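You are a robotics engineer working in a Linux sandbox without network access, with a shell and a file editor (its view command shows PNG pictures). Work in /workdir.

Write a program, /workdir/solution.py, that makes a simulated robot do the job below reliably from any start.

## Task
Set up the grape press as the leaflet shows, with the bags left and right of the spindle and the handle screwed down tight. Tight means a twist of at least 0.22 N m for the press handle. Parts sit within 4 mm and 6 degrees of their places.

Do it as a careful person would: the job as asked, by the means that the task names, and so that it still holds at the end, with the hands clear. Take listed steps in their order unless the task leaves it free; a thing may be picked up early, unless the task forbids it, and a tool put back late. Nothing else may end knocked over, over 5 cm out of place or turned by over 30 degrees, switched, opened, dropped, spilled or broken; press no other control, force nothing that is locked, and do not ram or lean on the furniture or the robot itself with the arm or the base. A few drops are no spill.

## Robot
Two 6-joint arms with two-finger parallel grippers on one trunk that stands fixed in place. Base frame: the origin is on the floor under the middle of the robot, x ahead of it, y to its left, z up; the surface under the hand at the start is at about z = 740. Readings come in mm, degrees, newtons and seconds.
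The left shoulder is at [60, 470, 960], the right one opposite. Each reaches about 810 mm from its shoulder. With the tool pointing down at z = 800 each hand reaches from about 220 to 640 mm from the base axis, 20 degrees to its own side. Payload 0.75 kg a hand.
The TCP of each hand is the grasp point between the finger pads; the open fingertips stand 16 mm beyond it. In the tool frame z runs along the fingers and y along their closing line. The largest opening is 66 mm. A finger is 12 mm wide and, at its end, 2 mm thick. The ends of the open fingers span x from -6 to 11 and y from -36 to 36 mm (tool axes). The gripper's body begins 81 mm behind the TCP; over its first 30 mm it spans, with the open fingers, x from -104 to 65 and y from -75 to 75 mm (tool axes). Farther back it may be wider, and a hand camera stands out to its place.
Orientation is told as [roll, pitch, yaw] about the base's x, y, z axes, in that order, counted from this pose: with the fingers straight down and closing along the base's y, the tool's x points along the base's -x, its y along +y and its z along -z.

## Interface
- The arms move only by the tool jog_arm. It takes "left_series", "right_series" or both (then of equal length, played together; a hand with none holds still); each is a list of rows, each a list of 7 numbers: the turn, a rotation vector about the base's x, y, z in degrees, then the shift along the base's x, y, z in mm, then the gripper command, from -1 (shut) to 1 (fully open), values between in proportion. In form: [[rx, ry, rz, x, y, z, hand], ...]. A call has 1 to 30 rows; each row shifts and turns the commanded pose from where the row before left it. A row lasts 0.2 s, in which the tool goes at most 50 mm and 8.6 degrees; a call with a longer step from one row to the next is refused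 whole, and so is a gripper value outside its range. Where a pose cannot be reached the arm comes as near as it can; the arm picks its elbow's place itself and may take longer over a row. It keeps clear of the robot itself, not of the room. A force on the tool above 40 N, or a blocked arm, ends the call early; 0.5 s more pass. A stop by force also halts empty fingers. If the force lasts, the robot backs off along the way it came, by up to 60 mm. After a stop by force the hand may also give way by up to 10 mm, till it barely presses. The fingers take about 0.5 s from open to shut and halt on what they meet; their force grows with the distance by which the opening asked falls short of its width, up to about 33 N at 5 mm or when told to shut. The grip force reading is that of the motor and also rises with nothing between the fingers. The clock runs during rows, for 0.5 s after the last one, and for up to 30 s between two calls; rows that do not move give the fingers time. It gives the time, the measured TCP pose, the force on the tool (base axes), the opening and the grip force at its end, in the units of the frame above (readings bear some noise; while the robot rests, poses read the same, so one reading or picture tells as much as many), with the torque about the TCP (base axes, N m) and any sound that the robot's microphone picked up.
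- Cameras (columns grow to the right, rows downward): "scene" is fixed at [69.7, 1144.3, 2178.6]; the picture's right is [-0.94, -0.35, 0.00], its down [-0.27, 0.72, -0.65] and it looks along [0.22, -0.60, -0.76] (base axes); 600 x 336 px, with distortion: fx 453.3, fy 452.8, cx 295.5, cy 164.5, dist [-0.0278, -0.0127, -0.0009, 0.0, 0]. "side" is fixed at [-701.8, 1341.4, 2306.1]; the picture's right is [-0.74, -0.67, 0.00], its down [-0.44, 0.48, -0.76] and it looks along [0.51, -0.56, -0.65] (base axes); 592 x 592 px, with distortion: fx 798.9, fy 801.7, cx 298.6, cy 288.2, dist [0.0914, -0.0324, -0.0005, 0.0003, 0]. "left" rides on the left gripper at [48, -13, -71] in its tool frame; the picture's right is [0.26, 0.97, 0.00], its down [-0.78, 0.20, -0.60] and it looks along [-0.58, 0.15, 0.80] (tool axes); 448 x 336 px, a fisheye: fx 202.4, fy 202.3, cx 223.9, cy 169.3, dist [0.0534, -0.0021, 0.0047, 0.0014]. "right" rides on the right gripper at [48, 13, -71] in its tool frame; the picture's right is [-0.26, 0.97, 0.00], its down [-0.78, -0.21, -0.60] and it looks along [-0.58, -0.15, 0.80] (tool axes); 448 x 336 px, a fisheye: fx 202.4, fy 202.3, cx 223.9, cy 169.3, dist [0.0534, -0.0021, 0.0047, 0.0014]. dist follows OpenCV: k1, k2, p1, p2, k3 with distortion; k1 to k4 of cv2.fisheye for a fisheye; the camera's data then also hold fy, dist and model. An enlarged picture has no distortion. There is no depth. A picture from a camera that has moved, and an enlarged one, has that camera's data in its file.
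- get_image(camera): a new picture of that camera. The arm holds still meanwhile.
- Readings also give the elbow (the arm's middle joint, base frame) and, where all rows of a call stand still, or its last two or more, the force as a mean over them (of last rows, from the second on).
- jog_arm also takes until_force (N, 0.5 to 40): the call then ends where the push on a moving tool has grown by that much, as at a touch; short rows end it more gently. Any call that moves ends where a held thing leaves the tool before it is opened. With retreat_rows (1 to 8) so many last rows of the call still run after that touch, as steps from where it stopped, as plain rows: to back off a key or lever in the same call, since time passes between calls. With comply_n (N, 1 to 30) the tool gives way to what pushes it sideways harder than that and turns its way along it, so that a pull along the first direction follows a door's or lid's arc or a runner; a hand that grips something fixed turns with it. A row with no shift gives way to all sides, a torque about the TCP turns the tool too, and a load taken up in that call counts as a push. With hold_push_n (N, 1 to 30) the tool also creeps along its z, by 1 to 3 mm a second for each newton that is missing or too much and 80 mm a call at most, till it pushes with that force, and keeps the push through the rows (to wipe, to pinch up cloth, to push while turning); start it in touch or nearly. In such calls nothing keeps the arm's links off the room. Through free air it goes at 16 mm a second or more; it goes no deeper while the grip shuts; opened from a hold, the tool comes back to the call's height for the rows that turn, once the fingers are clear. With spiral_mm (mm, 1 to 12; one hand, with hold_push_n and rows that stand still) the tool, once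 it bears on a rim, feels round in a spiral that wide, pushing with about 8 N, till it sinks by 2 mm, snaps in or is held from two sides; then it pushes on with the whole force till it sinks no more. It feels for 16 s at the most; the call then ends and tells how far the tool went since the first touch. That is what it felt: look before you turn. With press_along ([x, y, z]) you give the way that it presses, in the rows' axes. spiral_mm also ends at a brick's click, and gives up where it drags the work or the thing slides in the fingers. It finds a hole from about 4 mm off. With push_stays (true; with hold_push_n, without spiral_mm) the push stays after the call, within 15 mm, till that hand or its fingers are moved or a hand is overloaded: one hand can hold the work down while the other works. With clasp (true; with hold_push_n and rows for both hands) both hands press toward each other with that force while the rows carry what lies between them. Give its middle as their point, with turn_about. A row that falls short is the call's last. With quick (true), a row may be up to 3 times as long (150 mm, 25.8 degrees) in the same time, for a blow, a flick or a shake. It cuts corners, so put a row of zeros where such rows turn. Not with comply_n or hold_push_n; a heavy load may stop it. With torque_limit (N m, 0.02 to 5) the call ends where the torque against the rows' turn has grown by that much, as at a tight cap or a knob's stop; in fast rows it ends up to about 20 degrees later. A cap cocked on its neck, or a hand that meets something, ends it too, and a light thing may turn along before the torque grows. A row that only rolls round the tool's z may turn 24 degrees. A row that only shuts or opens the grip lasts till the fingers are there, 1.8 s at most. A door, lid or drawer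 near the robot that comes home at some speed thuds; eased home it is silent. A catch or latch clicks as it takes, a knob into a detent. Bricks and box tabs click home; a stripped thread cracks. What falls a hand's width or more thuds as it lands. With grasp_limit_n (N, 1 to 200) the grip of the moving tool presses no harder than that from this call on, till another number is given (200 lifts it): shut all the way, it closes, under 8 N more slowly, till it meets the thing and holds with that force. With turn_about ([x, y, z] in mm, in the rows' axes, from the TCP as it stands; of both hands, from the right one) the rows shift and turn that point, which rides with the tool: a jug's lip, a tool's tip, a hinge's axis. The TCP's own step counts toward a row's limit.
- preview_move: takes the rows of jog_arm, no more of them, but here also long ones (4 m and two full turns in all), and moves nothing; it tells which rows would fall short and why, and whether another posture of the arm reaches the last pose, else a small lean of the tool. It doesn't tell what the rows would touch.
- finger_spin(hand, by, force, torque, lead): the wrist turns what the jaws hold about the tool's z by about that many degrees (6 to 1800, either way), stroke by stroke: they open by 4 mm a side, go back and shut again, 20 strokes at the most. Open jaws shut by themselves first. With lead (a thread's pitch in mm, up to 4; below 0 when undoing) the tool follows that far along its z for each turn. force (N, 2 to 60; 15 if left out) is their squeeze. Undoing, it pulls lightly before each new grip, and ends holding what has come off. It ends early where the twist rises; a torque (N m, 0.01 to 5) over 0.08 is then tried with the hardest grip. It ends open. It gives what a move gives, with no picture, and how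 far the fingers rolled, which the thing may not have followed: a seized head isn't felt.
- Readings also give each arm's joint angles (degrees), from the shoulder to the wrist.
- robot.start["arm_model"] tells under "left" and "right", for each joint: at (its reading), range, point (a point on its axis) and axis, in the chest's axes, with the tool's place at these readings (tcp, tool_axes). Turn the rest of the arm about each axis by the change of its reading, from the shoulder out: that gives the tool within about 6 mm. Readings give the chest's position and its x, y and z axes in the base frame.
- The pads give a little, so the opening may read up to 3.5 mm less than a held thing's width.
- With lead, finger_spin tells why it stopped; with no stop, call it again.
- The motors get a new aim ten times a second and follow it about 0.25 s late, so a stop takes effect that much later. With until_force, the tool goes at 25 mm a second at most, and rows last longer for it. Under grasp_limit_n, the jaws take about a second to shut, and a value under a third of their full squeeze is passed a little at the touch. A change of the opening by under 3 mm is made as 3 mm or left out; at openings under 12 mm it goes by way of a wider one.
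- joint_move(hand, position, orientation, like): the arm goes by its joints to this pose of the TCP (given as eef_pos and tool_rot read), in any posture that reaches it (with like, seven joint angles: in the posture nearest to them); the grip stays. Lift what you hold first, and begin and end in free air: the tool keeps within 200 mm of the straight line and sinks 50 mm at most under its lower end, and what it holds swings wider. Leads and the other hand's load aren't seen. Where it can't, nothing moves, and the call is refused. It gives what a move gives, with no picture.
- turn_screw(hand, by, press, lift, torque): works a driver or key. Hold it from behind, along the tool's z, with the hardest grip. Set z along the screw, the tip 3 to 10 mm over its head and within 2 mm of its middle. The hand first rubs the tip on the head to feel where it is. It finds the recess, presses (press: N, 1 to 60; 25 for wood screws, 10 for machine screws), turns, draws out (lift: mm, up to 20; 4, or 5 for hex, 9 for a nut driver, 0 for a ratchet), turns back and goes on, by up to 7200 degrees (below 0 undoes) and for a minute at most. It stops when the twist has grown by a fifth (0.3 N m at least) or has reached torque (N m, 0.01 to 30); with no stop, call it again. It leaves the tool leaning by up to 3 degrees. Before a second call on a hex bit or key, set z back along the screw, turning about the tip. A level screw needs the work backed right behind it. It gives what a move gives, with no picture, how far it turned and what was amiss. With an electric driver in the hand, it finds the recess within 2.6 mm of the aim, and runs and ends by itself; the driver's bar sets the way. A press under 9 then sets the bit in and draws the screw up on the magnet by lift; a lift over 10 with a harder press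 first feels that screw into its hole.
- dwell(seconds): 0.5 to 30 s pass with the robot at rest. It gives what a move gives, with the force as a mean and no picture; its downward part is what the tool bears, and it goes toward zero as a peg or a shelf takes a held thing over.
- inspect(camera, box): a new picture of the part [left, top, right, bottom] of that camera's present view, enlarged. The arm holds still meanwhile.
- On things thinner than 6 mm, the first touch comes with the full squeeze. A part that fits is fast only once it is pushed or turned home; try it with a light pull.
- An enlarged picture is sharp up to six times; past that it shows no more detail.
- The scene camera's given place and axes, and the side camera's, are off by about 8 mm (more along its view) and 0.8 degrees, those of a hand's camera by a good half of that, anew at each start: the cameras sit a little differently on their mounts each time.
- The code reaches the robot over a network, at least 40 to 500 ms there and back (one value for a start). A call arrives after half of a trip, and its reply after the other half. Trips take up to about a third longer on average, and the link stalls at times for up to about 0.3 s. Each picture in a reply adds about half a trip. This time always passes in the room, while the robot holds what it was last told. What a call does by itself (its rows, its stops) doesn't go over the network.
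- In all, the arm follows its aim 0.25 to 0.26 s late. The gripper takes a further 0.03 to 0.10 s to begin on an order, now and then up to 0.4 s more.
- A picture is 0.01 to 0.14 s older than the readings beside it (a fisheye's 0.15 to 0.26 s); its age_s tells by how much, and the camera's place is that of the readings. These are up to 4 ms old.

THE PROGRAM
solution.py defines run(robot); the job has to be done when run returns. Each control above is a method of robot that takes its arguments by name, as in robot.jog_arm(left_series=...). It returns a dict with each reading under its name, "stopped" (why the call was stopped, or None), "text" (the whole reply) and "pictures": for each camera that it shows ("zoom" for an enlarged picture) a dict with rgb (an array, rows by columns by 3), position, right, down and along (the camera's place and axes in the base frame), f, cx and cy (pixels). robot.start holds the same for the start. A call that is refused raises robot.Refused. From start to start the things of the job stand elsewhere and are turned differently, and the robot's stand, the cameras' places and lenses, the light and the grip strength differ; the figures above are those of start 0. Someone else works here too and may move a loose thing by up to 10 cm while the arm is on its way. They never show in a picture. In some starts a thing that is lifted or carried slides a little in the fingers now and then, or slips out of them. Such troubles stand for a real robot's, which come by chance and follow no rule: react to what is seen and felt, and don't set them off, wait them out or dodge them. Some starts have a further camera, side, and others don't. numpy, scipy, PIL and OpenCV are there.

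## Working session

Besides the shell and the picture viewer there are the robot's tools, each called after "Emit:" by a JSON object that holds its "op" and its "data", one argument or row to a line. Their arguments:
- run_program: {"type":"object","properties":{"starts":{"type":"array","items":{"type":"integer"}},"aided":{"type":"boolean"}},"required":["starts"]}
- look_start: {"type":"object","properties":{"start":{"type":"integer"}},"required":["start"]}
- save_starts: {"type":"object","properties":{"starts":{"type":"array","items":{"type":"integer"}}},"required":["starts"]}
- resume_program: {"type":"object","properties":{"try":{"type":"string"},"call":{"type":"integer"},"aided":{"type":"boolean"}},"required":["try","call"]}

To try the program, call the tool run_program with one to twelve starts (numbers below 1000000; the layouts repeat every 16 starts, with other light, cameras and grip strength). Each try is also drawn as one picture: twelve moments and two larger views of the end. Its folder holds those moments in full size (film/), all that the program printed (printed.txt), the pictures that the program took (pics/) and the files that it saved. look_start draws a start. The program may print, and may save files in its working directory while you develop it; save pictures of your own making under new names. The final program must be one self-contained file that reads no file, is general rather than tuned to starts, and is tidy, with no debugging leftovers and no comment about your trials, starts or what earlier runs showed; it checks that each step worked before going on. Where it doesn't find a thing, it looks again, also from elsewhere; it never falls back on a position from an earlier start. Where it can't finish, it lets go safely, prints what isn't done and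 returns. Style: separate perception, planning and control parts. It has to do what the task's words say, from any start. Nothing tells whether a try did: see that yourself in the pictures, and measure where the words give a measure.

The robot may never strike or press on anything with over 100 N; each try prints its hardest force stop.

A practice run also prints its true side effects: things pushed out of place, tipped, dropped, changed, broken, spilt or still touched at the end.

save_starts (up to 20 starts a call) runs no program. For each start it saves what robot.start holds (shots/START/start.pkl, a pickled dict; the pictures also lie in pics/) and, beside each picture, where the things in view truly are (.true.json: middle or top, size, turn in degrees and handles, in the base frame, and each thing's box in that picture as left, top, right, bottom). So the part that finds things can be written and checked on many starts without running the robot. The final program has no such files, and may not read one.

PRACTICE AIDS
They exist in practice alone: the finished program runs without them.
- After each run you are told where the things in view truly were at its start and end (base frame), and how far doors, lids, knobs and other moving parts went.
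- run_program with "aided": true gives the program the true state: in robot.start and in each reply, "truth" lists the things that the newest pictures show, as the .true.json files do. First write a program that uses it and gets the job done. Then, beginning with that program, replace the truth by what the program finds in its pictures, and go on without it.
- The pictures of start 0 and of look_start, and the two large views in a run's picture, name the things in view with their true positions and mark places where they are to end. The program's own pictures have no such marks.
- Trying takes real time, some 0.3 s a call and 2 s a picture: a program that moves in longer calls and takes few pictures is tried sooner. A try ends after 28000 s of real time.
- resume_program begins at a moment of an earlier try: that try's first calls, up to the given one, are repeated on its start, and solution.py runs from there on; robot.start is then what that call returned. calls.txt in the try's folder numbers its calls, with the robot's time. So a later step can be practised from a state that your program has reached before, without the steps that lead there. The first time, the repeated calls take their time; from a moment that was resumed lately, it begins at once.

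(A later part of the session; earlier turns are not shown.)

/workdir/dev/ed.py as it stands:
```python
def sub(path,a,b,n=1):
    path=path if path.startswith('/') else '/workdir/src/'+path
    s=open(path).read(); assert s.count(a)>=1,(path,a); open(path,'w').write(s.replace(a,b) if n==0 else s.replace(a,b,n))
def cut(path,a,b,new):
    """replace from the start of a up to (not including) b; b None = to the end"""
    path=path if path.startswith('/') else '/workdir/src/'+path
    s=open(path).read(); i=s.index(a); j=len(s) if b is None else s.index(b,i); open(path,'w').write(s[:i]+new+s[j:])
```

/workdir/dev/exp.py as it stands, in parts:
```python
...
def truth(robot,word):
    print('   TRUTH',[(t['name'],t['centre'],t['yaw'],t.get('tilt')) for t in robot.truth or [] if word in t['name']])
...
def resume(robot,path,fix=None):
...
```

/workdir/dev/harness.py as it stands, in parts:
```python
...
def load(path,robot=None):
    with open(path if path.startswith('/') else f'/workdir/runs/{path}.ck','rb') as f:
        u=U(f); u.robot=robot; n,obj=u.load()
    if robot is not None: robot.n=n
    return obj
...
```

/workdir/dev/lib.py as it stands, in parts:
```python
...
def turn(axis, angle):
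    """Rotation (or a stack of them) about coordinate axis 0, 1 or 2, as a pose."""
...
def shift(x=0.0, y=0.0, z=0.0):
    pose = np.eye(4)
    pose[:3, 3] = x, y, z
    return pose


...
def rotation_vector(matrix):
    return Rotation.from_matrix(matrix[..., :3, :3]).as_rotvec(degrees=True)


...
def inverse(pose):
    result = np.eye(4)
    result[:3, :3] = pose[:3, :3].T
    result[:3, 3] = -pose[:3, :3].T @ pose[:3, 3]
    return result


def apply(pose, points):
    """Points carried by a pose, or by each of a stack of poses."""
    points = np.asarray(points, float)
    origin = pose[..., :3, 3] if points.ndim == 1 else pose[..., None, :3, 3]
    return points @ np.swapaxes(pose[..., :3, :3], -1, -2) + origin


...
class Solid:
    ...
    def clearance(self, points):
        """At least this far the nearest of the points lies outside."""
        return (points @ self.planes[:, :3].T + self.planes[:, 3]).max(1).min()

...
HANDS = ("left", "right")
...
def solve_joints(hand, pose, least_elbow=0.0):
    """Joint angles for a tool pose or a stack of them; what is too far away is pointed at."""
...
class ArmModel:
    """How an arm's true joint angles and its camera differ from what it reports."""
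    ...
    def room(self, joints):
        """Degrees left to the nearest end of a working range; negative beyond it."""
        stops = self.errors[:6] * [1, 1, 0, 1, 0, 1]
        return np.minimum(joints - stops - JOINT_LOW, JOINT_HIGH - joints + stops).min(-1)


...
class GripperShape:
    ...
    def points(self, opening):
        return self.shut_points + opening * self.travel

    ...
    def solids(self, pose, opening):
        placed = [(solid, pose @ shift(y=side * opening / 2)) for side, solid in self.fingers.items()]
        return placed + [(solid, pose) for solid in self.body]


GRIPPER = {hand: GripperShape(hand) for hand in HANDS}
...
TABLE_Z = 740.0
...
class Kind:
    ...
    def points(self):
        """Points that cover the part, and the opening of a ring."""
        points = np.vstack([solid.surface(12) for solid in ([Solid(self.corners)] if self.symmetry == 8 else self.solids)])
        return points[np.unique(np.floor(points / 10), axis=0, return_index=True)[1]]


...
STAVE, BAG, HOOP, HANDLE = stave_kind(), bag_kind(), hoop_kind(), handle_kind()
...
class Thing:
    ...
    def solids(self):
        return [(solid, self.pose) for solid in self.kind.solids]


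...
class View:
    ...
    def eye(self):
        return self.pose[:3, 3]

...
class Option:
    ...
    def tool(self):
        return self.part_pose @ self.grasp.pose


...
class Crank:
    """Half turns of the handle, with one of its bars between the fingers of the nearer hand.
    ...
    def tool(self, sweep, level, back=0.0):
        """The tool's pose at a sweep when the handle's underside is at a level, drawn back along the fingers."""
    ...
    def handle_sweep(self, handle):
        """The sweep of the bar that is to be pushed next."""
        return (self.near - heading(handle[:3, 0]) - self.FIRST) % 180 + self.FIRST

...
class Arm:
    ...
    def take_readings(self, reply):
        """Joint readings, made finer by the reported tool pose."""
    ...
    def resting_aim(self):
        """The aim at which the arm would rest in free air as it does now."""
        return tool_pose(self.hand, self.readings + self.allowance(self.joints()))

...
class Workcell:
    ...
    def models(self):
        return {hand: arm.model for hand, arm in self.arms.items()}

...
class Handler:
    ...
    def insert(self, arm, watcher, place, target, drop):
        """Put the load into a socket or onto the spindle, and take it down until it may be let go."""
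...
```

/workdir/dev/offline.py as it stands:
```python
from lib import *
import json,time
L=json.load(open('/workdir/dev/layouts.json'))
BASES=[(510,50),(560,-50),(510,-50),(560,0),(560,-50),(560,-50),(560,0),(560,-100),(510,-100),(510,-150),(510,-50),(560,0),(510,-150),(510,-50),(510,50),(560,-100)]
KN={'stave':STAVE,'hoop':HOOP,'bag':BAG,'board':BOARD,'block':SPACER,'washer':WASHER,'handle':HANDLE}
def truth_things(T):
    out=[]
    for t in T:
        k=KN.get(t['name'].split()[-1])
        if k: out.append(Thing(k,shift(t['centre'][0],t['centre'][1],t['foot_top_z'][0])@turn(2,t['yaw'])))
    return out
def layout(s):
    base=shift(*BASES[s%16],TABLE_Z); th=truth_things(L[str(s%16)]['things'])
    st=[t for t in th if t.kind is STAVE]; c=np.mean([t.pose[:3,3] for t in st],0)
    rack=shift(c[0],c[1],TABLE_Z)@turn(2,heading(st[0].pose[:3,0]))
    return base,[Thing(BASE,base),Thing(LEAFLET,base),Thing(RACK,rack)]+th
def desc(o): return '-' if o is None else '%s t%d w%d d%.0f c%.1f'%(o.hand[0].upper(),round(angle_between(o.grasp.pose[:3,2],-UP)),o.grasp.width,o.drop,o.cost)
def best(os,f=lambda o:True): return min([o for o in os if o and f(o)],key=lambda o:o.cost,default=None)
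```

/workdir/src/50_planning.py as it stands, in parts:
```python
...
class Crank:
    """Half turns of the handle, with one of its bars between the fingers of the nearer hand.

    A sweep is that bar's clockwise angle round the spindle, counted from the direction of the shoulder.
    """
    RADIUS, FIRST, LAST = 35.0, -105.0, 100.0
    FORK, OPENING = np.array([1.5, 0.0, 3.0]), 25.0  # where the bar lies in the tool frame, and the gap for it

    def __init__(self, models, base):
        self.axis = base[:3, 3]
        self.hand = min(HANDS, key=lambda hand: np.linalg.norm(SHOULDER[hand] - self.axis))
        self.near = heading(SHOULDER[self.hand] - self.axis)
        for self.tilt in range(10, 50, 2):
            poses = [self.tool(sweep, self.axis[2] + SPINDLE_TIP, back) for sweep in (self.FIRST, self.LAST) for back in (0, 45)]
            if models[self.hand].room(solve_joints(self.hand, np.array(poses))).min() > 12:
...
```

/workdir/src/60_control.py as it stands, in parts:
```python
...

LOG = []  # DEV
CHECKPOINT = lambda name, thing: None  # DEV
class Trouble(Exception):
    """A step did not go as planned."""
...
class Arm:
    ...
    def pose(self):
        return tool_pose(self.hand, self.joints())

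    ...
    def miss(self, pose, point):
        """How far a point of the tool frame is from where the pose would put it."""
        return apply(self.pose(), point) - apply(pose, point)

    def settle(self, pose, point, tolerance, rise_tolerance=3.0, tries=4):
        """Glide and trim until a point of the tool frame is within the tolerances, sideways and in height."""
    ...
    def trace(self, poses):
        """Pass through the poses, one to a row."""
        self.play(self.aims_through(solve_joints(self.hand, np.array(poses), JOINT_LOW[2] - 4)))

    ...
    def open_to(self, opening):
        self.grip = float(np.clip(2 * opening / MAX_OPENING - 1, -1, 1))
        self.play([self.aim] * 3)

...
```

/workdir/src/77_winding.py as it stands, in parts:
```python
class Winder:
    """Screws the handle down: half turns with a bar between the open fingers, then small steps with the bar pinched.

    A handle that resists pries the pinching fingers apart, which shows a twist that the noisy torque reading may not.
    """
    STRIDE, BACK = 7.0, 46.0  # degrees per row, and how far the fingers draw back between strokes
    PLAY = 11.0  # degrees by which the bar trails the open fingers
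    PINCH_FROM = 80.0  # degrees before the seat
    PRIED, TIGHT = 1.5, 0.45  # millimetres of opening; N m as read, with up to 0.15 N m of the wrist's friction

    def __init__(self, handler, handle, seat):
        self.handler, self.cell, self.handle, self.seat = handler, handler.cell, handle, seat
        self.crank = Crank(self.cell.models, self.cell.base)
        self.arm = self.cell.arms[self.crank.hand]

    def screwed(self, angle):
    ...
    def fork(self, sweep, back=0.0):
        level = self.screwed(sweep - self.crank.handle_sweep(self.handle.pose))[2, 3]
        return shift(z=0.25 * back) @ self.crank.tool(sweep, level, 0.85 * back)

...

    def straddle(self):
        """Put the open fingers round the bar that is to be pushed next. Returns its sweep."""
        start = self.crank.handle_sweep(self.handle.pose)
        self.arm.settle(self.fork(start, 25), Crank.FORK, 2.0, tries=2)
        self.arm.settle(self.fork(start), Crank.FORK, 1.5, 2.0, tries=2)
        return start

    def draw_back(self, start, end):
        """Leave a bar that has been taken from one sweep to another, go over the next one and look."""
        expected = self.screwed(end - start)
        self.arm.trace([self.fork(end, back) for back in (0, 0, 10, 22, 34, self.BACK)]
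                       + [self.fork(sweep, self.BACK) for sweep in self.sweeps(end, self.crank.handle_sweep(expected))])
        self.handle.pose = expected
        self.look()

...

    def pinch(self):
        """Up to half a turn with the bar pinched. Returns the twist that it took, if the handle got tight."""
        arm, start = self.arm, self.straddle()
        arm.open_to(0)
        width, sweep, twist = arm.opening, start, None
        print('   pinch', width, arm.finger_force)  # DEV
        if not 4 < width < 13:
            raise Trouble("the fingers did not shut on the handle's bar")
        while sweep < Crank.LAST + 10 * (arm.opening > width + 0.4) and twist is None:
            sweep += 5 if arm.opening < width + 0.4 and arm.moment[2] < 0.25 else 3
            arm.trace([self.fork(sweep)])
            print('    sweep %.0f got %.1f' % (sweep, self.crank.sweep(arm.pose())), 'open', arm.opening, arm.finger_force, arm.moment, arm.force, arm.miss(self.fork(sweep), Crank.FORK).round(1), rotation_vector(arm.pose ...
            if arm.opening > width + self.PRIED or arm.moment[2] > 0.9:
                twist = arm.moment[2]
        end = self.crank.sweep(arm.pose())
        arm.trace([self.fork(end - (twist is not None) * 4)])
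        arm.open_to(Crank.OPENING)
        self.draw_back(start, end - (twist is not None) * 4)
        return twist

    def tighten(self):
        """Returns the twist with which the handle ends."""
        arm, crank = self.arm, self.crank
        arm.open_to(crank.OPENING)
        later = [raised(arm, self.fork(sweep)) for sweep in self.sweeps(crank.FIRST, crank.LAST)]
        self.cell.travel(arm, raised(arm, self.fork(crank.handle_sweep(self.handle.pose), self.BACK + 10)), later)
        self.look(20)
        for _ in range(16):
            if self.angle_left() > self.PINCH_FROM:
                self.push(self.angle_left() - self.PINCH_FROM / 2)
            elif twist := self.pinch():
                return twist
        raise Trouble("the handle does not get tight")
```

```bash
cd /workdir; cat > /tmp/t.py <<'E'
import sys; sys.path.insert(0,'/workdir/dev')
from offline import *
for R,z in ((35,3),(33,3),(33,6),(35,6),(34,5)):
  Crank.RADIUS=R; Crank.FORK=np.array([1.5,0,z])
  for b in [(510,-150),(560,-50),(560,0)]:
    base=shift(*b,TABLE_Z); models={h:ArmModel(h,np.eye(4)) for h in HANDS}
    c=Crank(models,base); 
    cl=[];room=[]
    for s in range(-105,116,10):
        t=c.tool(s,936); h=shift(*b,936)@turn(2,c.near-s)
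        room.append(models[c.hand].room(solve_joints(c.hand,t)))
        cl.append([min(sol.clearance(apply(inverse(h)@t,GRIPPER[c.hand].points(o))) for sol in (HANDLE.solids[0],*HANDLE.solids[3:])) for o in (9,25)])
    print(R,z,b,c.hand,c.tilt,'room',np.min(room).round(),'clear',np.min(cl,0).round(1),np.array(cl)[:,0].round())
E
python3 /tmp/t.py
```

```text
35 3 (510, -150) right 10 room 25.0 clear [6.7 9.5] [7. 7. 7. 7. 7. 7. 7. 7. 7. 8. 8. 8. 8. 7. 7. 7. 7. 7. 7. 7. 7. 7. 7.]
35 3 (560, -50) right 34 room 18.0 clear [3.2 6.3] [6. 6. 7. 7. 8. 8. 6. 5. 4. 4. 3. 3. 4. 4. 5. 6. 8. 8. 7. 7. 6. 6. 4.]
35 3 (560, 0) left 42 room 14.0 clear [1.2 5.7] [4. 6. 7. 8. 9. 7. 5. 4. 2. 2. 1. 1. 2. 2. 4. 5. 7. 9. 8. 7. 6. 4. 2.]
33 3 (510, -150) right 10 room 25.0 clear [4.7 7.7] [5. 5. 5. 5. 5. 5. 5. 5. 5. 6. 6. 6. 6. 5. 5. 5. 5. 5. 5. 5. 5. 5. 5.]
33 3 (560, -50) right 32 room 14.0 clear [3.5 5.3] [4. 4. 5. 6. 6. 7. 6. 5. 5. 5. 5. 5. 5. 5. 5. 6. 7. 6. 6. 5. 4. 4. 3.]
33 3 (560, 0) left 42 room 15.0 clear [0.9 4.5] [3. 4. 5. 6. 7. 6. 5. 4. 4. 3. 2. 2. 3. 4. 4. 5. 6. 7. 6. 5. 4. 3. 1.]
33 6 (510, -150) right 10 room 25.0 clear [4.8 7.9] [5. 5. 5. 6. 6. 6. 7. 7. 7. 7. 8. 8. 7. 7. 7. 7. 6. 6. 6. 5. 5. 5. 5.]
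33 6 (560, -50) right 32 room 15.0 clear [4.  6.5] [5. 5. 6. 7. 8. 8. 7. 7. 7. 6. 6. 6. 6. 7. 7. 7. 8. 8. 7. 6. 5. 5. 4.]
33 6 (560, 0) left 42 room 16.0 clear [2.4 5.6] [4. 5. 6. 7. 8. 7. 6. 5. 4. 3. 2. 2. 3. 4. 5. 6. 7. 8. 7. 6. 5. 4. 3.]
35 6 (510, -150) right 10 room 25.0 clear [6.4 9.1] [7. 7. 7. 7. 8. 8. 8. 8. 9. 9. 9. 9. 9. 9. 8. 8. 8. 8. 7. 7. 7. 7. 6.]
35 6 (560, -50) right 32 room 14.0 clear [4.6 7.3] [ 6.  7.  8.  9.  9. 10.  8.  7.  5.  5.  5.  5.  5.  5.  7.  8. 10.  9.
  9.  8.  7.  6.  5.]
35 6 (560, 0) left 42 room 15.0 clear [1.  6.7] [ 6.  7.  8.  9. 10.  8.  6.  4.  3.  2.  1.  1.  2.  3.  4.  6.  8. 10.
  9.  8.  7.  6.  4.]
34 5 (510, -150) right 10 room 25.0 clear [5.5 8.3] [6. 6. 6. 6. 7. 7. 7. 7. 7. 7. 7. 7. 7. 7. 7. 7. 7. 7. 6. 6. 6. 6. 5.]
34 5 (560, -50) right 32 room 14.0 clear [4.4 6.4] [5. 6. 7. 7. 8. 8. 8. 7. 6. 5. 5. 5. 5. 6. 7. 8. 8. 8. 7. 7. 6. 5. 4.]
34 5 (560, 0) left 42 room 15.0 clear [1.9 5.8] [5. 6. 7. 8. 8. 8. 6. 4. 3. 2. 2. 2. 2. 3. 4. 6. 8. 8. 8. 7. 6. 5. 3.]
```

```bash
cd /workdir; cat > /tmp/e.py <<'E'
import sys; sys.path.insert(0,'/workdir/dev')
from ed import *
sub('50_planning.py','RADIUS, FIRST, LAST = 35.0,','RADIUS, FIRST, LAST = 34.0,')
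sub('50_planning.py','np.array([1.5, 0.0, 3.0]), 25.0','np.array([1.5, 0.0, 5.0]), 25.0')
sub('77_winding.py','PLAY = 11.0','PLAY = 12.0')
E
python3 /tmp/e.py; python3 dev/build.py; cat >> dev/exp.py <<'E'
def late(robot,run,ck,call,fix=None):
    """resume at a call after a checkpoint: the last installed thing is taken from the last fit before it"""
    def patch(a):
        u=H.U(open(f'/workdir/runs/{run}/fits.pk','rb')); u.robot=None
        a.done[-1].pose=[f for f in u.load() if f['n']<=call and f['kind'] is a.done[-1].kind][-1]['fit']
        for arm in a.cell.arms.values():
            arm.robot.n=call; arm.take_readings(robot.start); arm.aim=arm.resting_aim(); arm.synchronised=False; arm.trim[:]=0
            arm.grip=2*arm.opening/66-1
        truth(arm.robot,'bag')
        if fix: fix(a)
    resume(robot,f'{run}/{ck}',patch)
E
cat > solution.py <<'E'
import sys; sys.path.insert(0,'/workdir/dev')
from exp import *
def fix(a): lib.Winder.PRIED=3.0
def run(robot): late(robot,'037_start84','done15',1325,fix)
E
sed -n 1320,1330p runs/037_start84/calls.txt
```

```text
1320 1694.5 s jog_arm
1321 1701.2 s jog_arm
1322 1702.6 s jog_arm
1323 1703.6 s dwell
1324 1703.7 s inspect
1325 1703.8 s inspect
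1326 1705.7 s jog_arm
1327 1705.9 s preview_move
1328 1711.2 s jog_arm
1329 1711.4 s preview_move
1330 1716.0 s jog_arm
```

Emit:
{"op": "resume_program", "data": {
  "try": "037_start84",
  "call": 1325,
  "aided": true
}}

```text
start 84: the program ran to its end; ended at 1814 s after 103 calls; force stops 0; side effects: none; picture: runs/038_start84/film.png
truly, at the start (base frame, mm): oak stave middle [431.0, 292.0, 803.0], turned -105.0 degrees; oak stave middle [419.0, 249.0, 803.0], turned -105.0 degrees; oak stave middle [408.0, 207.0, 803.0], turned -105.0 degrees; oak stave middle [396.0, 164.0, 803.0], turned -105.0 degrees; oak stave middle [508.0, 271.0, 803.0], turned -105.0 degrees; oak stave middle [496.0, 229.0, 803.0], turned -105.0 degrees; oak stave middle [485.0, 186.0, 803.0], turned -105.0 degrees; oak stave middle [474.0, 144.0, 803.0], turned -105.0 degrees; iron hoop middle [596.0, -409.0, 751.0], turned 67.0 degrees; grape bag middle [417.0, -245.0, 775.0], turned -115.0 degrees; grape bag middle [578.0, -196.0, 775.0], turned -91.0 degrees; pressing board middle [393.0, -379.0, 755.0], turned 92.0 degrees; spacer block middle [610.0, 167.0, 752.0], turned 66.0 degrees; spacer block middle [384.0, 383.0, 752.0], turned -34.0 degrees; thrust washer middle [661.0, 400.0, 744.0], turned 94.0 degrees; press handle middle [364.0, 4.0, 753.0], turned -79.0 degrees
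truly, at the end (base frame, mm): oak stave middle [493.0, -50.0, 837.0], turned 180.0 degrees; oak stave middle [512.0, -97.0, 837.0], turned -135.0 degrees; oak stave middle [607.0, -3.0, 837.0], turned -135.0 degrees; oak stave middle [627.0, -50.0, 837.0], turned 180.0 degrees; oak stave middle [512.0, -3.0, 837.0], turned 135.0 degrees; oak stave middle [560.0, 17.0, 837.0], turned -90.0 degrees; oak stave middle [559.0, -116.0, 838.0], turned -90.0 degrees; oak stave middle [607.0, -98.0, 837.0], turned -45.0 degrees; iron hoop middle [561.0, -51.0, 886.0], turned 135.0 degrees; grape bag middle [560.0, -19.0, 815.0], turned 88.0 degrees; grape bag middle [560.0, -82.0, 815.0], turned -91.0 degrees; pressing board middle [559.0, -51.0, 865.0], turned 15.0 degrees; spacer block middle [561.0, -49.0, 916.0], turned 96.0 degrees; spacer block middle [560.0, -49.0, 892.0], turned 24.0 degrees; thrust washer middle [559.0, -49.0, 932.0], turned -2.0 degrees; press handle middle [560.0, -50.0, 950.0], turned -167.0 degrees
The press is set up.
wall 2042 cpu 5 MB 168 {'jog_arm': (91, 282), 'joint_move': (1, 1), 'preview_move': (2, 1), 'dwell': (3, 3), 'inspect': (6, 7)}
```

```bash
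cd /workdir; cut -c1-170 runs/038_start84/log.txt | grep -v anchor
```

```text
   TRUTH [('grape bag', [560.0, -19.0, 815.0], 88.0, 0), ('grape bag', [560.0, -82.0, 815.0], -90.0, 0)]
   sync right [-0.2 -0.1  0.   0.2 -0.4  0.3]
   placed handle share 0.57 n 136 d [ 0.2 -0.2 -0.3] [-0.3  0.3  0.3] err [ 3.9  0.7 -2.7  0. ] doubt [0.9 0.3 0.3 0.6 0.7 0.9]
   handle z 937.3 sweep -99 yaw -41 call 1333
   pinch 7.4 23.4
    sweep -94 got -94.1 open 7.0 22.8 [-0.34, 0.02, 0.24] [14.1, 9.9, 0.7] [ 0.2  0.1 -3.5] [-1.1 -0.2  1.4]
    sweep -89 got -88.9 open 7.0 22.9 [-0.34, 0.07, 0.18] [13.6, 10.2, 1.2] [ 0.2 -0.1 -3.9] [-0.8 -0.2  1.5]
    sweep -84 got -83.1 open 7.0 23.2 [0.13, -0.21, 0.01] [5.1, 3.2, -4.0] [-0.2 -0.3 -4. ] [-0.6 -0.1  0.6]
    sweep -79 got -78.6 open 7.0 22.5 [-0.29, 0.09, 0.09] [16.0, 11.8, -0.7] [-0.  -0.1 -4.6] [-0.7 -0.   0.8]
    sweep -74 got -74.0 open 7.0 23.1 [-0.19, 0.15, 0.05] [14.9, 12.3, -1.0] [ 0.1  0.2 -5. ] [-0.6  0.   0.7]
    sweep -69 got -69.6 open 7.0 22.6 [-0.15, 0.08, 0.04] [14.2, 9.9, -1.5] [ 0.4  0.5 -5.4] [-0.6 -0.   0.7]
    sweep -64 got -65.4 open 7.0 23.2 [-0.31, 0.1, 0.08] [15.2, 11.7, -1.4] [ 0.9  0.5 -5.5] [-0.7 -0.1  0.7]
    sweep -59 got -60.3 open 7.0 22.8 [-0.26, 0.09, 0.01] [17.1, 12.9, -1.8] [ 0.9  0.4 -5.8] [-0.4  0.2  0.5]
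    sweep -54 got -55.9 open 7.0 23.3 [0.13, -0.24, -0.04] [11.7, 9.6, -3.5] [ 1.2  0.5 -6.2] [-0.7  0.2  0.6]
    sweep -49 got -50.2 open 7.0 22.8 [-0.14, 0.13, -0.05] [18.0, 14.2, -2.6] [ 0.9  0.5 -6.6] [-0.3  0.4  0.1]
    sweep -44 got -45.1 open 6.7 23.1 [-0.13, 0.18, -0.04] [18.7, 14.6, -3.3] [ 0.9  0.6 -6.9] [-0.7  0.2  0.2]
    sweep -39 got -39.6 open 6.7 23.2 [-0.25, 0.11, 0.0] [17.9, 14.1, -2.8] [ 0.7  0.7 -7.5] [-0.6  0.3  0.5]
    sweep -34 got -34.7 open 6.7 23.4 [-0.11, -0.02, 0.02] [16.5, 13.8, -4.7] [ 0.8  0.7 -7.7] [-0.7  0.1  0.5]
    sweep -29 got -29.9 open 6.7 23.1 [0.08, -0.24, 0.01] [15.3, 12.6, -4.7] [ 1.   0.6 -8.1] [-0.6  0.2  0.5]
    sweep -24 got -25.1 open 6.7 22.9 [-0.16, 0.13, -0.07] [19.0, 16.6, -4.4] [ 1.1  0.4 -8.6] [-0.5  0.4  0.3]
    sweep -19 got -19.6 open 6.7 22.8 [-0.24, 0.15, -0.04] [19.4, 16.0, -4.6] [ 1.   0.5 -8.7] [-0.5  0.2  0.2]
    sweep -14 got -14.8 open 6.7 22.8 [-0.16, -0.06, -0.03] [17.0, 13.1, -9.9] [ 0.9  0.2 -8.5] [-0.9  0.   0.7]
    sweep -9 got -9.8 open 6.7 22.5 [-0.01, -0.13, 0.01] [15.5, 13.5, -8.9] [ 1.   0.2 -8.6] [-1.   0.1  0.7]
    sweep -4 got -5.4 open 7.0 22.9 [-0.55, 0.32, 0.06] [20.5, 18.6, -4.2] [ 1.3 -0.2 -8.4] [-0.9 -0.1  1. ]
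    sweep 1 got -0.2 open 7.0 23.0 [-0.13, -0.2, 0.08] [17.3, 13.0, -7.9] [ 1.3 -0.  -8. ] [-0.9 -0.1  1.2]
    sweep 6 got 5.2 open 7.0 22.7 [-0.42, 0.42, 0.08] [20.6, 18.2, -4.3] [ 1.2  0.  -8. ] [-0.8 -0.3  0.9]
    sweep 11 got 11.1 open 7.0 22.7 [0.03, -0.19, 0.17] [5.5, 4.3, -14.3] [ 0.2 -0.  -7.7] [-0.9 -0.1  1. ]
    sweep 16 got 15.4 open 7.0 22.8 [0.0, 0.03, 0.2] [8.5, 7.1, -13.7] [-0.6 -0.9 -7.2] [-0.9  0.1  1.2]
    sweep 21 got 20.4 open 7.0 23.2 [0.18, -0.1, 0.21] [-2.9, -3.0, -16.5] [-1.6 -1.1 -6.6] [-1.   0.   0.9]
    sweep 26 got 24.3 open 7.0 23.4 [0.18, -0.12, 0.24] [-5.3, -5.2, -17.7] [-2.5 -1.9 -6.3] [-1.3  0.2  1.2]
    sweep 31 got 27.7 open 7.4 22.5 [0.13, -0.22, 0.27] [-4.3, -4.8, -17.2] [-1.2 -2.4 -5.9] [-1.3  0.2  1.5]
    sweep 34 got 30.3 open 7.4 22.4 [0.08, -0.14, 0.27] [-4.9, -4.7, -17.3] [-1.4 -2.6 -5.9] [-1.5 -0.1  1.6]
    sweep 37 got 32.7 open 7.4 23.5 [0.17, -0.23, 0.32] [-4.2, -5.4, -17.2] [-1.1 -2.9 -5.9] [-1.4 -0.1  1.5]
    sweep 40 got 35.3 open 7.4 23.1 [0.1, -0.35, 0.36] [-4.3, -4.8, -16.6] [-0.8 -3.  -5.5] [-1.6 -0.4  1.9]
    sweep 43 got 37.4 open 7.4 22.7 [0.18, -0.24, 0.32] [-4.2, -5.5, -16.9] [-0.9 -3.5 -5.6] [-1.7 -0.4  1.9]
    sweep 46 got 42.9 open 7.4 22.7 [0.07, -0.32, 0.01] [-13.6, -11.4, 0.5] [-0.8 -2.  -5.6] [-0.7  0.3  0.6]
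    sweep 51 got 48.5 open 7.0 23.2 [-0.15, -0.07, 0.01] [-9.7, -8.9, 0.4] [-1.  -1.5 -5.3] [-0.8  0.5  0.6]
    sweep 56 got 53.5 open 7.0 22.9 [0.17, -0.25, -0.03] [-12.0, -11.1, -0.6] [-1.1 -1.4 -5.3] [-0.9  0.4  0.4]
    sweep 61 got 58.3 open 7.0 23.0 [0.13, -0.16, 0.01] [-12.6, -13.0, -0.4] [-1.2 -1.5 -4.9] [-0.8  0.5  0.4]
    sweep 66 got 63.3 open 7.0 23.2 [-0.07, 0.12, 0.0] [-11.2, -10.9, -0.3] [-1.5 -1.3 -4.7] [-0.7  0.6  0.2]
    sweep 71 got 68.0 open 7.0 23.4 [-0.16, 0.15, 0.01] [-9.7, -9.4, 0.3] [-1.7 -1.3 -4.4] [-0.7  0.4  0.5]
    sweep 76 got 73.6 open 7.0 23.3 [0.12, -0.23, -0.03] [-13.5, -12.7, 0.1] [-1.6 -0.8 -4.3] [-0.5  0.6  0.1]
    sweep 81 got 78.8 open 7.0 23.0 [-0.16, 0.12, -0.12] [-12.5, -11.7, 0.5] [-1.7 -0.6 -3.9] [-0.5  0.6  0.1]
    sweep 86 got 83.6 open 7.0 22.8 [0.22, -0.12, -0.08] [-15.8, -13.7, -0.5] [-1.8 -0.4 -3.9] [-0.6  0.7 -0.1]
    sweep 91 got 88.1 open 7.0 22.8 [0.12, -0.19, -0.08] [-14.8, -12.7, -0.4] [-2.1 -0.5 -3.7] [-0.4  0.6  0. ]
    sweep 96 got 93.0 open 7.0 23.3 [0.11, -0.14, -0.09] [-15.6, -13.2, -0.1] [-2.2 -0.3 -3.8] [-0.4  0.4  0.1]
    sweep 101 got 97.7 open 7.0 23.1 [0.04, -0.27, -0.1] [-15.3, -14.4, 0.1] [-2.4 -0.1 -4. ] [-0.6  0.6  0.4]
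   placed handle share 0.61 n 145 d [-0.3  0.3  0.7] [0.3 0.5 2.4] err [ 3.8 -0.  -1.7  0. ] doubt [0.5 0.3 0.2 0.6 0.6 0.8]
   handle z 936.3 sweep -85 yaw 125 call 1385
   pinch 9.9 22.7
    sweep -80 got -79.6 open 9.6 22.6 [-0.31, 0.13, 0.16] [13.1, 8.9, 2.1] [ 0.2 -0.5 -1.5] [-0.8 -0.4  1.1]
    sweep -75 got -75.1 open 9.6 22.9 [-0.24, 0.15, 0.16] [13.7, 9.1, 0.3] [ 0.5 -0.5 -1.8] [-0.9 -0.3  0.9]
    sweep -70 got -69.4 open 9.6 23.0 [-0.22, 0.17, 0.07] [13.4, 9.6, 0.8] [-0.  -0.6 -1.9] [-0.6 -0.1  0.7]
    sweep -65 got -65.8 open 9.3 23.2 [-0.21, 0.18, 0.1] [12.8, 9.2, 0.3] [ 0.9 -0.7 -2.2] [-0.4 -0.1  0.7]
    sweep -60 got -61.5 open 9.3 23.0 [-0.31, 0.11, 0.1] [13.8, 10.2, 0.0] [ 1.2 -0.8 -2.3] [-0.9 -0.2  0.6]
    sweep -55 got -56.8 open 9.3 22.9 [-0.22, -0.03, 0.13] [12.2, 8.0, -0.5] [ 1.4 -1.  -2.5] [-0.7 -0.   0.7]
    sweep -50 got -52.2 open 9.3 22.7 [-0.21, 0.12, 0.1] [13.0, 9.1, -1.4] [ 1.5 -1.  -2.8] [-0.7 -0.1  0.8]
    sweep -45 got -48.1 open 9.3 23.3 [0.07, -0.27, 0.13] [9.8, 5.8, -2.6] [ 2.  -1.3 -2.9] [-0.9 -0.1  0.9]
    sweep -40 got -42.2 open 9.3 22.6 [-0.24, 0.09, 0.02] [14.9, 11.3, -0.6] [ 1.3 -1.3 -3.3] [-0.5 -0.   0.3]
    sweep -35 got -38.0 open 9.3 23.4 [0.09, -0.23, 0.05] [9.9, 7.9, -3.4] [ 1.6 -1.7 -3.4] [-0.7 -0.2  0.6]
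    sweep -30 got -32.9 open 9.0 23.2 [-0.12, -0.14, 0.05] [8.9, 6.2, -2.2] [ 1.4 -1.8 -3.6] [-0.8 -0.1  0.5]
    sweep -25 got -28.2 open 9.0 23.6 [-0.26, 0.08, 0.06] [11.8, 9.7, -1.3] [ 1.5 -1.9 -4.3] [-0.8  0.   0.5]
    sweep -20 got -23.5 open 9.0 22.6 [-0.28, 0.12, 0.05] [13.2, 9.1, -1.6] [ 1.3 -2.3 -4.4] [-1.   0.   0.4]
    sweep -15 got -18.1 open 8.6 23.3 [-0.25, 0.11, 0.06] [13.1, 9.7, -2.3] [ 1.  -2.1 -5. ] [-0.6  0.3  0.3]
    sweep -10 got -12.2 open 8.3 22.5 [-0.2, 0.27, 0.06] [13.4, 10.6, -2.2] [ 0.4 -1.9 -5.5] [-0.7  0.3  0.4]
    sweep -5 got -6.5 open 8.3 23.0 [-0.37, 0.17, 0.01] [11.7, 9.9, -1.8] [-0.1 -1.6 -5.7] [-0.9  0.2  0.4]
    sweep 0 got -1.1 open 8.0 23.5 [0.11, -0.16, 0.07] [3.9, 4.4, -6.8] [-0.5 -1.5 -5.8] [-0.9  0.2  0.7]
    sweep 5 got 3.5 open 8.0 22.8 [-0.27, 0.07, 0.14] [1.7, 1.5, -12.0] [-0.6 -1.7 -6.1] [-1.1  0.   1. ]
    sweep 10 got 7.9 open 8.0 22.9 [-0.35, 0.17, 0.23] [3.2, 2.6, -11.7] [-0.5 -2.  -5.6] [-1.2 -0.1  1.1]
    sweep 15 got 12.1 open 8.0 23.3 [-0.35, 0.36, 0.32] [-0.6, -2.0, -14.1] [-1.  -2.7 -5.6] [-1.4 -0.1  1.7]
    sweep 18 got 14.2 open 8.0 22.3 [-0.32, 0.21, 0.35] [-1.5, -2.9, -14.3] [-0.6 -2.9 -5.6] [-1.4 -0.3  1.7]
    sweep 21 got 16.1 open 8.0 23.0 [-0.09, 0.21, 0.43] [-5.2, -6.3, -14.9] [-0.6 -3.6 -5.3] [-1.5 -0.4  2. ]
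    sweep 24 got 18.7 open 8.3 22.9 [0.08, -0.15, 0.5] [-5.1, -5.7, -17.0] [-1.1 -4.  -5.2] [-1.9 -0.5  2. ]
    sweep 27 got 20.5 open 8.3 23.3 [0.13, -0.24, 0.59] [-6.9, -8.3, -16.2] [-0.4 -4.4 -5.3] [-1.9 -0.3  2.2]
    sweep 30 got 22.4 open 8.6 22.9 [0.2, -0.27, 0.66] [-11.7, -11.1, -15.3] [-0.5 -5.  -5. ] [-2.  -0.3  2.5]
    sweep 33 got 23.6 open 9.0 22.8 [0.09, 0.08, 0.71] [-8.2, -9.3, -15.1] [-0.5 -6.1 -4.9] [-2.4 -0.7  2.9]
    sweep 36 got 25.8 open 9.0 23.0 [0.0, -0.08, 0.66] [-18.5, -17.0, 0.8] [ 0.3 -6.3 -5. ] [-2.5 -0.5  2.8]
    sweep 39 got 27.7 open 9.9 23.2 [-0.05, 0.2, 0.67] [-13.0, -13.0, -0.5] [ 0.8 -6.8 -4.6] [-2.6 -0.6  2.7]
    sweep 42 got 29.5 open 10.9 22.9 [-0.01, 0.08, 0.67] [-14.5, -17.8, 0.1] [ 2.  -7.3 -4. ] [-2.5 -0.8  2.4]
    sweep 45 got 31.7 open 11.5 23.0 [0.13, -0.18, 0.71] [-15.7, -18.9, -0.5] [ 2.8 -7.7 -3.4] [-2.4 -0.9  2.6]
    sweep 48 got 34.2 open 12.2 23.4 [0.26, -0.19, 0.75] [-16.4, -17.8, -0.5] [ 3.6 -7.9 -2.5] [-2.2 -0.7  2.4]
    sweep 51 got 38.8 open 13.1 23.1 [-0.17, 0.09, 0.72] [-5.4, -8.2, 2.7] [ 4.8 -7.3 -1.6] [-2.1 -0.9  2.5]
   placed handle share 0.67 n 207 d [ 0.  -0.1  0.9] [0.2 0.2 7.8] err [ 4.  -0.4 -0.7  0. ] doubt [0.4 0.2 0.1 0.6 0.5 0.6]
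   handle z 936.3 sweep 27 yaw 13 call 1426
The handle is tight: it took a twist of 0.72 N m.
The press is set up.
wall 2042 cpu 5 MB 168 {'jog_arm': (91, 282), 'joint_move': (1, 1), 'preview_move': (2, 1), 'dwell': (3, 3), 'inspect': (6, 7)}
```

```bash
cd /workdir; cat > /tmp/t.py <<'E'
import sys; sys.path.insert(0,'/workdir/dev')
from lib import *; import harness as H, glob
for p in sorted(glob.glob('runs/03[3-8]*/fits.pk')):
    u=H.U(open(p,'rb')); u.robot=None
    try: F=u.load()
    except Exception as e: print(p,e); continue
    ys=[(f['truth']['yaw']) for f in F if f['kind'] is HANDLE and f['truth'] and f['truth']['centre'][2]<952]
    out=[y for i,y in enumerate(ys) if i==0 or y!=ys[i-1]]
    if out: print(p.split('/')[1],[int(y) for y in out[-12:]])
E
python3 /tmp/t.py
```

```text
037_start84 [-79, -28, -59, -88, -155, -160, -157, -159]
037_start85 [-90, -8, -67, -71, -134, -144, -145]
037_start87 [-79, -63, -68, -139, -172, -173, -172]
037_start89 [99, 115, 43, 9, 8, 7, 8]
038_start84 [-55, -167]
```

```bash
cd /workdir; cat > /tmp/e.py <<'E'
import sys; sys.path.insert(0,'/workdir/dev')
from ed import *
cut('77_winding.py','    def straddle(self):','    def draw_back','''    def straddle(self, back=0.0):
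        """Put the open fingers round the bar that is to be pushed next. Returns its sweep."""
        start = self.crank.handle_sweep(self.handle.pose)
        self.arm.settle(self.fork(start, 25), Crank.FORK, 2.0, tries=2)
        self.arm.settle(self.fork(start, back), Crank.FORK, 1.5, 1.5, tries=3)
        return start

''')
cut('77_winding.py','    def pinch(self):','    def tighten','''    def pinch(self):
        """Up to half a turn with the bar pinched. Returns the twist that it took, if the handle got tight."""
        arm, start = self.arm, self.straddle(self.SHALLOW)
        arm.open_to(0)
        width, sweep, tight = arm.opening, start, False
        print('   pinch', width, arm.finger_force)  # DEV
        while sweep < Crank.LAST + 12 * (arm.moment[2] > 0.25) and not tight:
            sweep += 5 if arm.moment[2] < 0.25 else 3
            arm.trace([self.fork(sweep, self.SHALLOW)])
            print('    sweep %.0f got %.1f' % (sweep, self.crank.sweep(arm.pose())), 'open', arm.opening, arm.moment, arm.force, arm.miss(self.fork(sweep, self.SHALLOW), Crank.FORK).round(1), rotation_vector(arm.pose() @ inverse(self.fork(sweep))).round(1), PROBE(arm))  # DEV
            if not 4 < arm.opening < 17:
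                raise Trouble("the fingers do not hold the handle's bar")
            width, twist = min(width, arm.opening), arm.moment[2]
            tight = twist > self.TIGHT and arm.opening > width + self.PRIED
        end = self.crank.sweep(arm.pose()) - 6 * tight
        arm.trace([self.fork(end, self.SHALLOW)])
        arm.open_to(Crank.OPENING)
        self.draw_back(start, end)
        return twist if tight else None

''')
sub('77_winding.py','    PINCH_FROM = 80.0','    SHALLOW = 4.0  # how far the fingers draw back to have the bar between their pads\n    PINCH_FROM = 80.0')
sub('60_control.py','LOG = []  # DEV\n','LOG = []  # DEV\nPROBE = lambda arm: ""  # DEV\n')
E
python3 /tmp/e.py; python3 dev/build.py; cat > solution.py <<'E'
import sys; sys.path.insert(0,'/workdir/dev')
from exp import *
def probe(arm):
    if arm.moment[2]<0.2: return ''
    arm.robot.get_image(camera='scene')
    return [(t['centre'],t['yaw'],t['tilt']) for t in arm.robot.truth if 'handle' in t['name']]
def fix(a): lib.Winder.PRIED=3.5; lib.PROBE=probe
def run(robot): late(robot,'037_start84','done15',1325,fix)
E
```

```text
(no output)
```

Emit:
{"op": "resume_program", "data": {
  "try": "037_start84",
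  "call": 1325,
  "aided": true
}}

```text
start 84: the program ran to its end; ended at 1816 s after 122 calls; force stops 0; side effects: none; picture: runs/039_start84/film.png
truly, at the start (base frame, mm): oak stave middle [431.0, 292.0, 803.0], turned -105.0 degrees; oak stave middle [419.0, 249.0, 803.0], turned -105.0 degrees; oak stave middle [408.0, 207.0, 803.0], turned -105.0 degrees; oak stave middle [396.0, 164.0, 803.0], turned -105.0 degrees; oak stave middle [508.0, 271.0, 803.0], turned -105.0 degrees; oak stave middle [496.0, 229.0, 803.0], turned -105.0 degrees; oak stave middle [485.0, 186.0, 803.0], turned -105.0 degrees; oak stave middle [474.0, 144.0, 803.0], turned -105.0 degrees; iron hoop middle [596.0, -409.0, 751.0], turned 67.0 degrees; grape bag middle [417.0, -245.0, 775.0], turned -115.0 degrees; grape bag middle [578.0, -196.0, 775.0], turned -91.0 degrees; pressing board middle [393.0, -379.0, 755.0], turned 92.0 degrees; spacer block middle [610.0, 167.0, 752.0], turned 66.0 degrees; spacer block middle [384.0, 383.0, 752.0], turned -34.0 degrees; thrust washer middle [661.0, 400.0, 744.0], turned 94.0 degrees; press handle middle [364.0, 4.0, 753.0], turned -79.0 degrees
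truly, at the end (base frame, mm): oak stave middle [493.0, -50.0, 837.0], turned 180.0 degrees; oak stave middle [513.0, -97.0, 837.0], turned -135.0 degrees; oak stave middle [608.0, -3.0, 837.0], turned -135.0 degrees; oak stave middle [627.0, -50.0, 837.0], turned 180.0 degrees; oak stave middle [513.0, -3.0, 837.0], turned 135.0 degrees; oak stave middle [560.0, 17.0, 837.0], turned -90.0 degrees; oak stave middle [560.0, -116.0, 838.0], turned -90.0 degrees; oak stave middle [607.0, -98.0, 837.0], turned -45.0 degrees; iron hoop middle [561.0, -51.0, 886.0], turned 135.0 degrees; grape bag middle [560.0, -18.0, 815.0], turned 88.0 degrees; grape bag middle [560.0, -82.0, 815.0], turned -91.0 degrees; pressing board middle [559.0, -51.0, 865.0], turned 15.0 degrees; spacer block middle [561.0, -49.0, 916.0], turned 96.0 degrees; spacer block middle [560.0, -49.0, 892.0], turned 24.0 degrees; thrust washer middle [559.0, -49.0, 932.0], turned -2.0 degrees; press handle middle [560.0, -50.0, 950.0], turned -165.0 degrees
The press is set up.
wall 317 cpu 4 MB 169 {'jog_arm': (89, 280), 'joint_move': (1, 1), 'preview_move': (2, 1), 'dwell': (3, 3), 'inspect': (6, 6), 'get_image': (21, 24)}
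```

```bash
cd /workdir; cut -c1-190 runs/039_start84/log.txt | grep -v anchor | awk 'NR<6 || NR%3==0 || /\[\(/ || !/sweep .* got/'
```

```text
   TRUTH [('grape bag', [560.0, -19.0, 815.0], 88.0, 0), ('grape bag', [560.0, -82.0, 815.0], -90.0, 0)]
   sync right [-0.1 -0.2  0.   0.9 -0.2  1.6]
   placed handle share 0.56 n 150 d [ 0.1 -0.1 -0.2] [-0.2  0.2  0.2] err [ 3.9  0.8 -2.6  0. ] doubt [0.6 0.3 0.2 0.6 0.6 0.7]
   handle z 937.4 sweep -99 yaw -42 call 1333
   pinch 10.2 23.1
    sweep -94 got -90.3 open 9.6 [-0.35, -0.06, 0.19] [14.0, 9.8, 1.7] [ 0.6 -0.8 -1.1] [-1.2 -0.6  1.7] 
    sweep -89 got -85.2 open 9.6 [-0.45, -0.04, 0.26] [12.7, 8.3, 1.2] [ 0.6 -1.1 -1.3] [-1.2 -0.6  1.5] [([560.0, -50.0, 953.0], 130.0, 0)]
    sweep -86 got -82.0 open 9.6 [-0.42, -0.03, 0.22] [13.4, 8.1, 0.7] [ 0.4 -1.2 -1.4] [-1.1 -0.4  1.6] [([560.0, -50.0, 953.0], 127.0, 0)]
    sweep -81 got -77.2 open 9.6 [-0.38, 0.03, 0.2] [12.0, 7.5, 1.9] [ 0.4 -1.1 -1.5] [-1.  -0.4  1.4] [([560.0, -50.0, 953.0], 121.0, 0)]
    sweep -76 got -71.7 open 9.6 [-0.34, 0.15, 0.2] [12.8, 7.7, 1.9] [ 0.1 -1.5 -1.7] [-1.2 -0.4  1.2] [([560.0, -50.0, 953.0], 116.0, 0)]
    sweep -71 got -68.2 open 9.6 [-0.46, 0.01, 0.22] [12.1, 7.7, 0.7] [ 0.8 -1.2 -1.8] [-1.3 -0.5  1.8] [([560.0, -50.0, 953.0], 112.0, 0)]
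    sweep -66 got -63.5 open 9.6 [-0.39, 0.13, 0.21] [10.8, 6.9, 1.2] [ 0.8 -1.4 -2.2] [-1.1 -0.1  1.3] [([560.0, -50.0, 952.0], 107.0, 0)]
    sweep -61 got -58.8 open 9.6 [-0.05, -0.18, 0.23] [7.2, 4.8, -0.7] [ 0.8 -1.3 -2.4] [-1.1 -0.2  1.3] [([560.0, -50.0, 952.0], 102.0, 0)]
    sweep -56 got -54.1 open 9.6 [-0.3, 0.23, 0.23] [11.1, 6.9, 1.2] [ 0.7 -1.3 -2.7] [-0.9  0.1  1.1] [([560.0, -50.0, 952.0], 97.0, 0)]
    sweep -51 got -49.1 open 9.6 [-0.32, 0.17, 0.15] [10.9, 8.2, 1.6] [ 0.5 -1.4 -2.7] [-1.1 -0.1  0.6] 
    sweep -36 got -36.7 open 9.6 [0.06, -0.16, 0.13] [7.8, 4.8, 0.3] [ 1.4 -1.8 -3.7] [-1.  -0.1  1. ] 
    sweep -21 got -22.2 open 9.3 [-0.17, 0.13, 0.07] [11.8, 8.0, 0.0] [ 0.9 -1.8 -4.2] [-1.   0.2  0.3] 
    sweep -6 got -8.5 open 9.3 [-0.2, 0.19, 0.04] [11.3, 8.8, 0.5] [ 0.7 -2.2 -4.9] [-1.   0.5  0.4] 
    sweep 9 got 6.5 open 9.3 [0.07, -0.25, 0.1] [-4.6, -4.6, -8.9] [-0.2 -1.9 -4.6] [-0.6  0.3  0.4] 
    sweep 24 got 18.8 open 9.3 [0.14, -0.19, 0.11] [-10.4, -10.3, -12.2] [-0.6 -3.1 -3.5] [-0.8  0.4  0.4] 
    sweep 39 got 36.9 open 9.3 [0.16, -0.13, -0.08] [-15.2, -14.0, -0.2] [-1.3 -0.4 -3.3] [-0.3  0.5 -0.4] 
    sweep 54 got 50.9 open 9.3 [0.02, -0.2, -0.06] [-14.3, -13.6, -0.3] [-0.9 -0.4 -3.2] [-0.3  0.6 -0.3] 
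    sweep 69 got 64.0 open 9.3 [-0.09, 0.09, -0.12] [-13.6, -12.0, -0.6] [-1.6 -0.9 -3.2] [-0.1  0.5 -0.4] 
    sweep 84 got 79.1 open 9.3 [0.21, -0.1, -0.08] [-14.6, -13.6, -0.5] [-1.4 -0.5 -3.2] [-0.4  0.8 -0.7] 
    sweep 99 got 93.2 open 9.3 [-0.24, 0.21, -0.08] [-7.6, -6.7, 0.4] [-2.1 -0.1 -3.9] [-0.5  0.6 -0. ] 
   placed handle share 0.54 n 123 d [-0.3  0.4  0.6] [0.4 0.4 1.7] err [ 3.7  0.  -1.6  0. ] doubt [0.6 0.3 0.2 0.6 0.6 0.8]
   handle z 936.4 sweep -84 yaw 123 call 1392
   pinch 9.9 23.0
    sweep -79 got -73.7 open 9.6 [-0.33, 0.07, 0.22] [12.0, 8.1, 2.7] [-0.7 -1.  -1.7] [-1.1 -0.4  1.4] [([560.0, -50.0, 951.0], -61.0, 0)]
    sweep -74 got -69.2 open 9.6 [-0.41, 0.03, 0.18] [11.1, 8.5, 3.0] [-0.6 -0.9 -1.9] [-1.3 -0.3  1.6] 
    sweep -59 got -55.1 open 9.6 [-0.43, 0.12, 0.19] [10.5, 7.7, 2.3] [-0.4 -0.7 -2.5] [-1.2 -0.3  1.6] 
    sweep -44 got -40.5 open 9.3 [0.07, -0.22, 0.09] [4.3, 3.0, -0.2] [-0.7 -0.6 -3.1] [-0.9  0.   0.7] 
    sweep -29 got -26.6 open 9.3 [-0.13, 0.08, 0.09] [12.6, 10.0, -0.2] [-0.6 -0.5 -3.1] [-0.8 -0.1  0.6] 
    sweep -14 got -12.9 open 9.3 [-0.19, 0.18, -0.01] [14.3, 11.0, 0.0] [-0.6 -0.8 -3.5] [-0.5  0.2  0.3] 
    sweep 1 got -0.2 open 9.3 [0.09, -0.1, 0.12] [11.4, 9.2, -2.9] [-0.2 -1.5 -3.6] [-0.9 -0.1  0.4] 
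    sweep 11 got 6.3 open 9.6 [0.09, -0.25, 0.23] [0.5, -0.1, -11.3] [ 0.1 -3.3 -3.3] [-0.8 -0.1  1. ] [([560.0, -50.0, 950.0], -146.0, 0)]
    sweep 16 got 8.7 open 9.9 [0.05, -0.02, 0.23] [0.4, -0.8, -10.2] [ 0.2 -4.9 -3.1] [-1.2 -0.2  0.8] [([560.0, -50.0, 950.0], -149.0, 0)]
    sweep 21 got 12.7 open 9.9 [0.13, -0.28, 0.26] [-12.4, -12.8, -0.4] [ 0.5 -5.1 -3.5] [-1.2  0.1  0.7] [([560.0, -50.0, 950.0], -153.0, 0)]
    sweep 24 got 14.8 open 9.9 [0.06, -0.25, 0.28] [-14.9, -15.2, 0.5] [ 0.5 -5.5 -3.6] [-1.3  0.1  1. ] [([560.0, -50.0, 950.0], -155.0, 0)]
    sweep 27 got 16.7 open 10.2 [0.07, -0.11, 0.31] [-13.9, -13.8, 0.0] [ 0.5 -6.1 -3.7] [-1.8 -0.1  1.2] [([560.0, -50.0, 950.0], -157.0, 0)]
    sweep 30 got 18.3 open 10.2 [0.12, -0.27, 0.36] [-17.2, -17.2, 0.4] [ 1.  -6.7 -3.7] [-1.8 -0.   1.2] [([560.0, -50.0, 950.0], -159.0, 0)]
    sweep 33 got 19.7 open 10.6 [-0.08, 0.11, 0.43] [-13.7, -13.3, 1.1] [ 0.7 -7.6 -3.5] [-2.  -0.   1.5] [([560.0, -50.0, 950.0], -160.0, 0)]
    sweep 36 got 21.5 open 10.9 [0.04, 0.05, 0.5] [-17.0, -17.2, 0.6] [ 1.2 -8.1 -3.1] [-2.1 -0.1  1.6] [([560.0, -49.0, 950.0], -162.0, 0)]
    sweep 39 got 23.0 open 11.2 [0.07, 0.0, 0.56] [-16.8, -17.7, 0.1] [ 1.4 -8.9 -3.1] [-2.3 -0.4  2.1] [([561.0, -49.0, 951.0], -163.0, 0)]
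    sweep 42 got 25.2 open 11.8 [0.06, -0.24, 0.6] [-17.7, -17.8, -0.3] [ 2.1 -9.  -2.5] [-2.2 -0.4  2.1] [([561.0, -48.0, 951.0], -163.0, 1)]
    sweep 45 got 27.9 open 12.5 [0.06, -0.02, 0.64] [-14.9, -18.9, 1.9] [ 3.2 -8.9 -1.7] [-2.  -0.6  2.1] [([562.0, -46.0, 951.0], -164.0, 1)]
    sweep 48 got 30.2 open 13.1 [0.12, -0.1, 0.69] [-15.6, -17.9, 1.0] [ 3.7 -9.2 -1.1] [-2.2 -0.7  2.2] [([563.0, -45.0, 952.0], -165.0, 1)]
   placed handle share 0.63 n 201 d [-0.1 -0.5  0.9] [-0.2  0.3 -1. ] err [ 3.9 -0.7 -0.6  0. ] doubt [0.4 0.2 0.1 0.6 0.5 0.6]
   handle z 936.4 sweep 25 yaw 15 call 1445
The handle is tight: it took a twist of 0.69 N m.
The press is set up.
wall 317 cpu 4 MB 169 {'jog_arm': (89, 280), 'joint_move': (1, 1), 'preview_move': (2, 1), 'dwell': (3, 3), 'inspect': (6, 6), 'get_image': (21, 24)}
```

```bash
cd /workdir; cat > /tmp/t.py <<'E'
import sys; sys.path.insert(0,'/workdir/dev')
from lib import *; import harness as H, glob
for p in sorted(glob.glob('runs/03[3-7]*/fits.pk')):
    u=H.U(open(p,'rb')); u.robot=None
    F=u.load()
    e=[(np.abs(f['fit'][:3,:3]@f['fit'][:3,:3].T-np.eye(3)).max(),f['kind'].name,f['n']) for f in F]
    bad=[(f'{a:.0e}',b,c) for a,b,c in e if a>1e-4]
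    if bad: print(p.split('/')[1],bad)
E
python3 /tmp/t.py
```

```text
037_start84 [('2e-04', 'handle', 1538), ('5e-04', 'handle', 1541), ('1e-03', 'handle', 1566), ('4e-03', 'handle', 1570), ('1e-02', 'handle', 1593), ('4e-02', 'handle', 1597)]
037_start85 [('1e-04', 'handle', 1655), ('4e-04', 'handle', 1659), ('1e-03', 'handle', 1681), ('4e-03', 'handle', 1685), ('1e-02', 'handle', 1704), ('4e-02', 'handle', 1708), ('1e-01', 'handle', 1727)]
037_start87 [('2e-04', 'handle', 1471), ('6e-04', 'handle', 1487), ('2e-03', 'handle', 1491), ('2e-03', 'handle', 1502), ('5e-03', 'handle', 1506), ('6e-03', 'handle', 1517), ('2e-02', 'handle', 1521)]
037_start89 [('3e-04', 'handle', 1480), ('7e-04', 'handle', 1483), ('2e-03', 'handle', 1501), ('7e-03', 'handle', 1506), ('2e-02', 'handle', 1522), ('6e-02', 'handle', 1526), ('2e-01', 'handle', 1540)]
```

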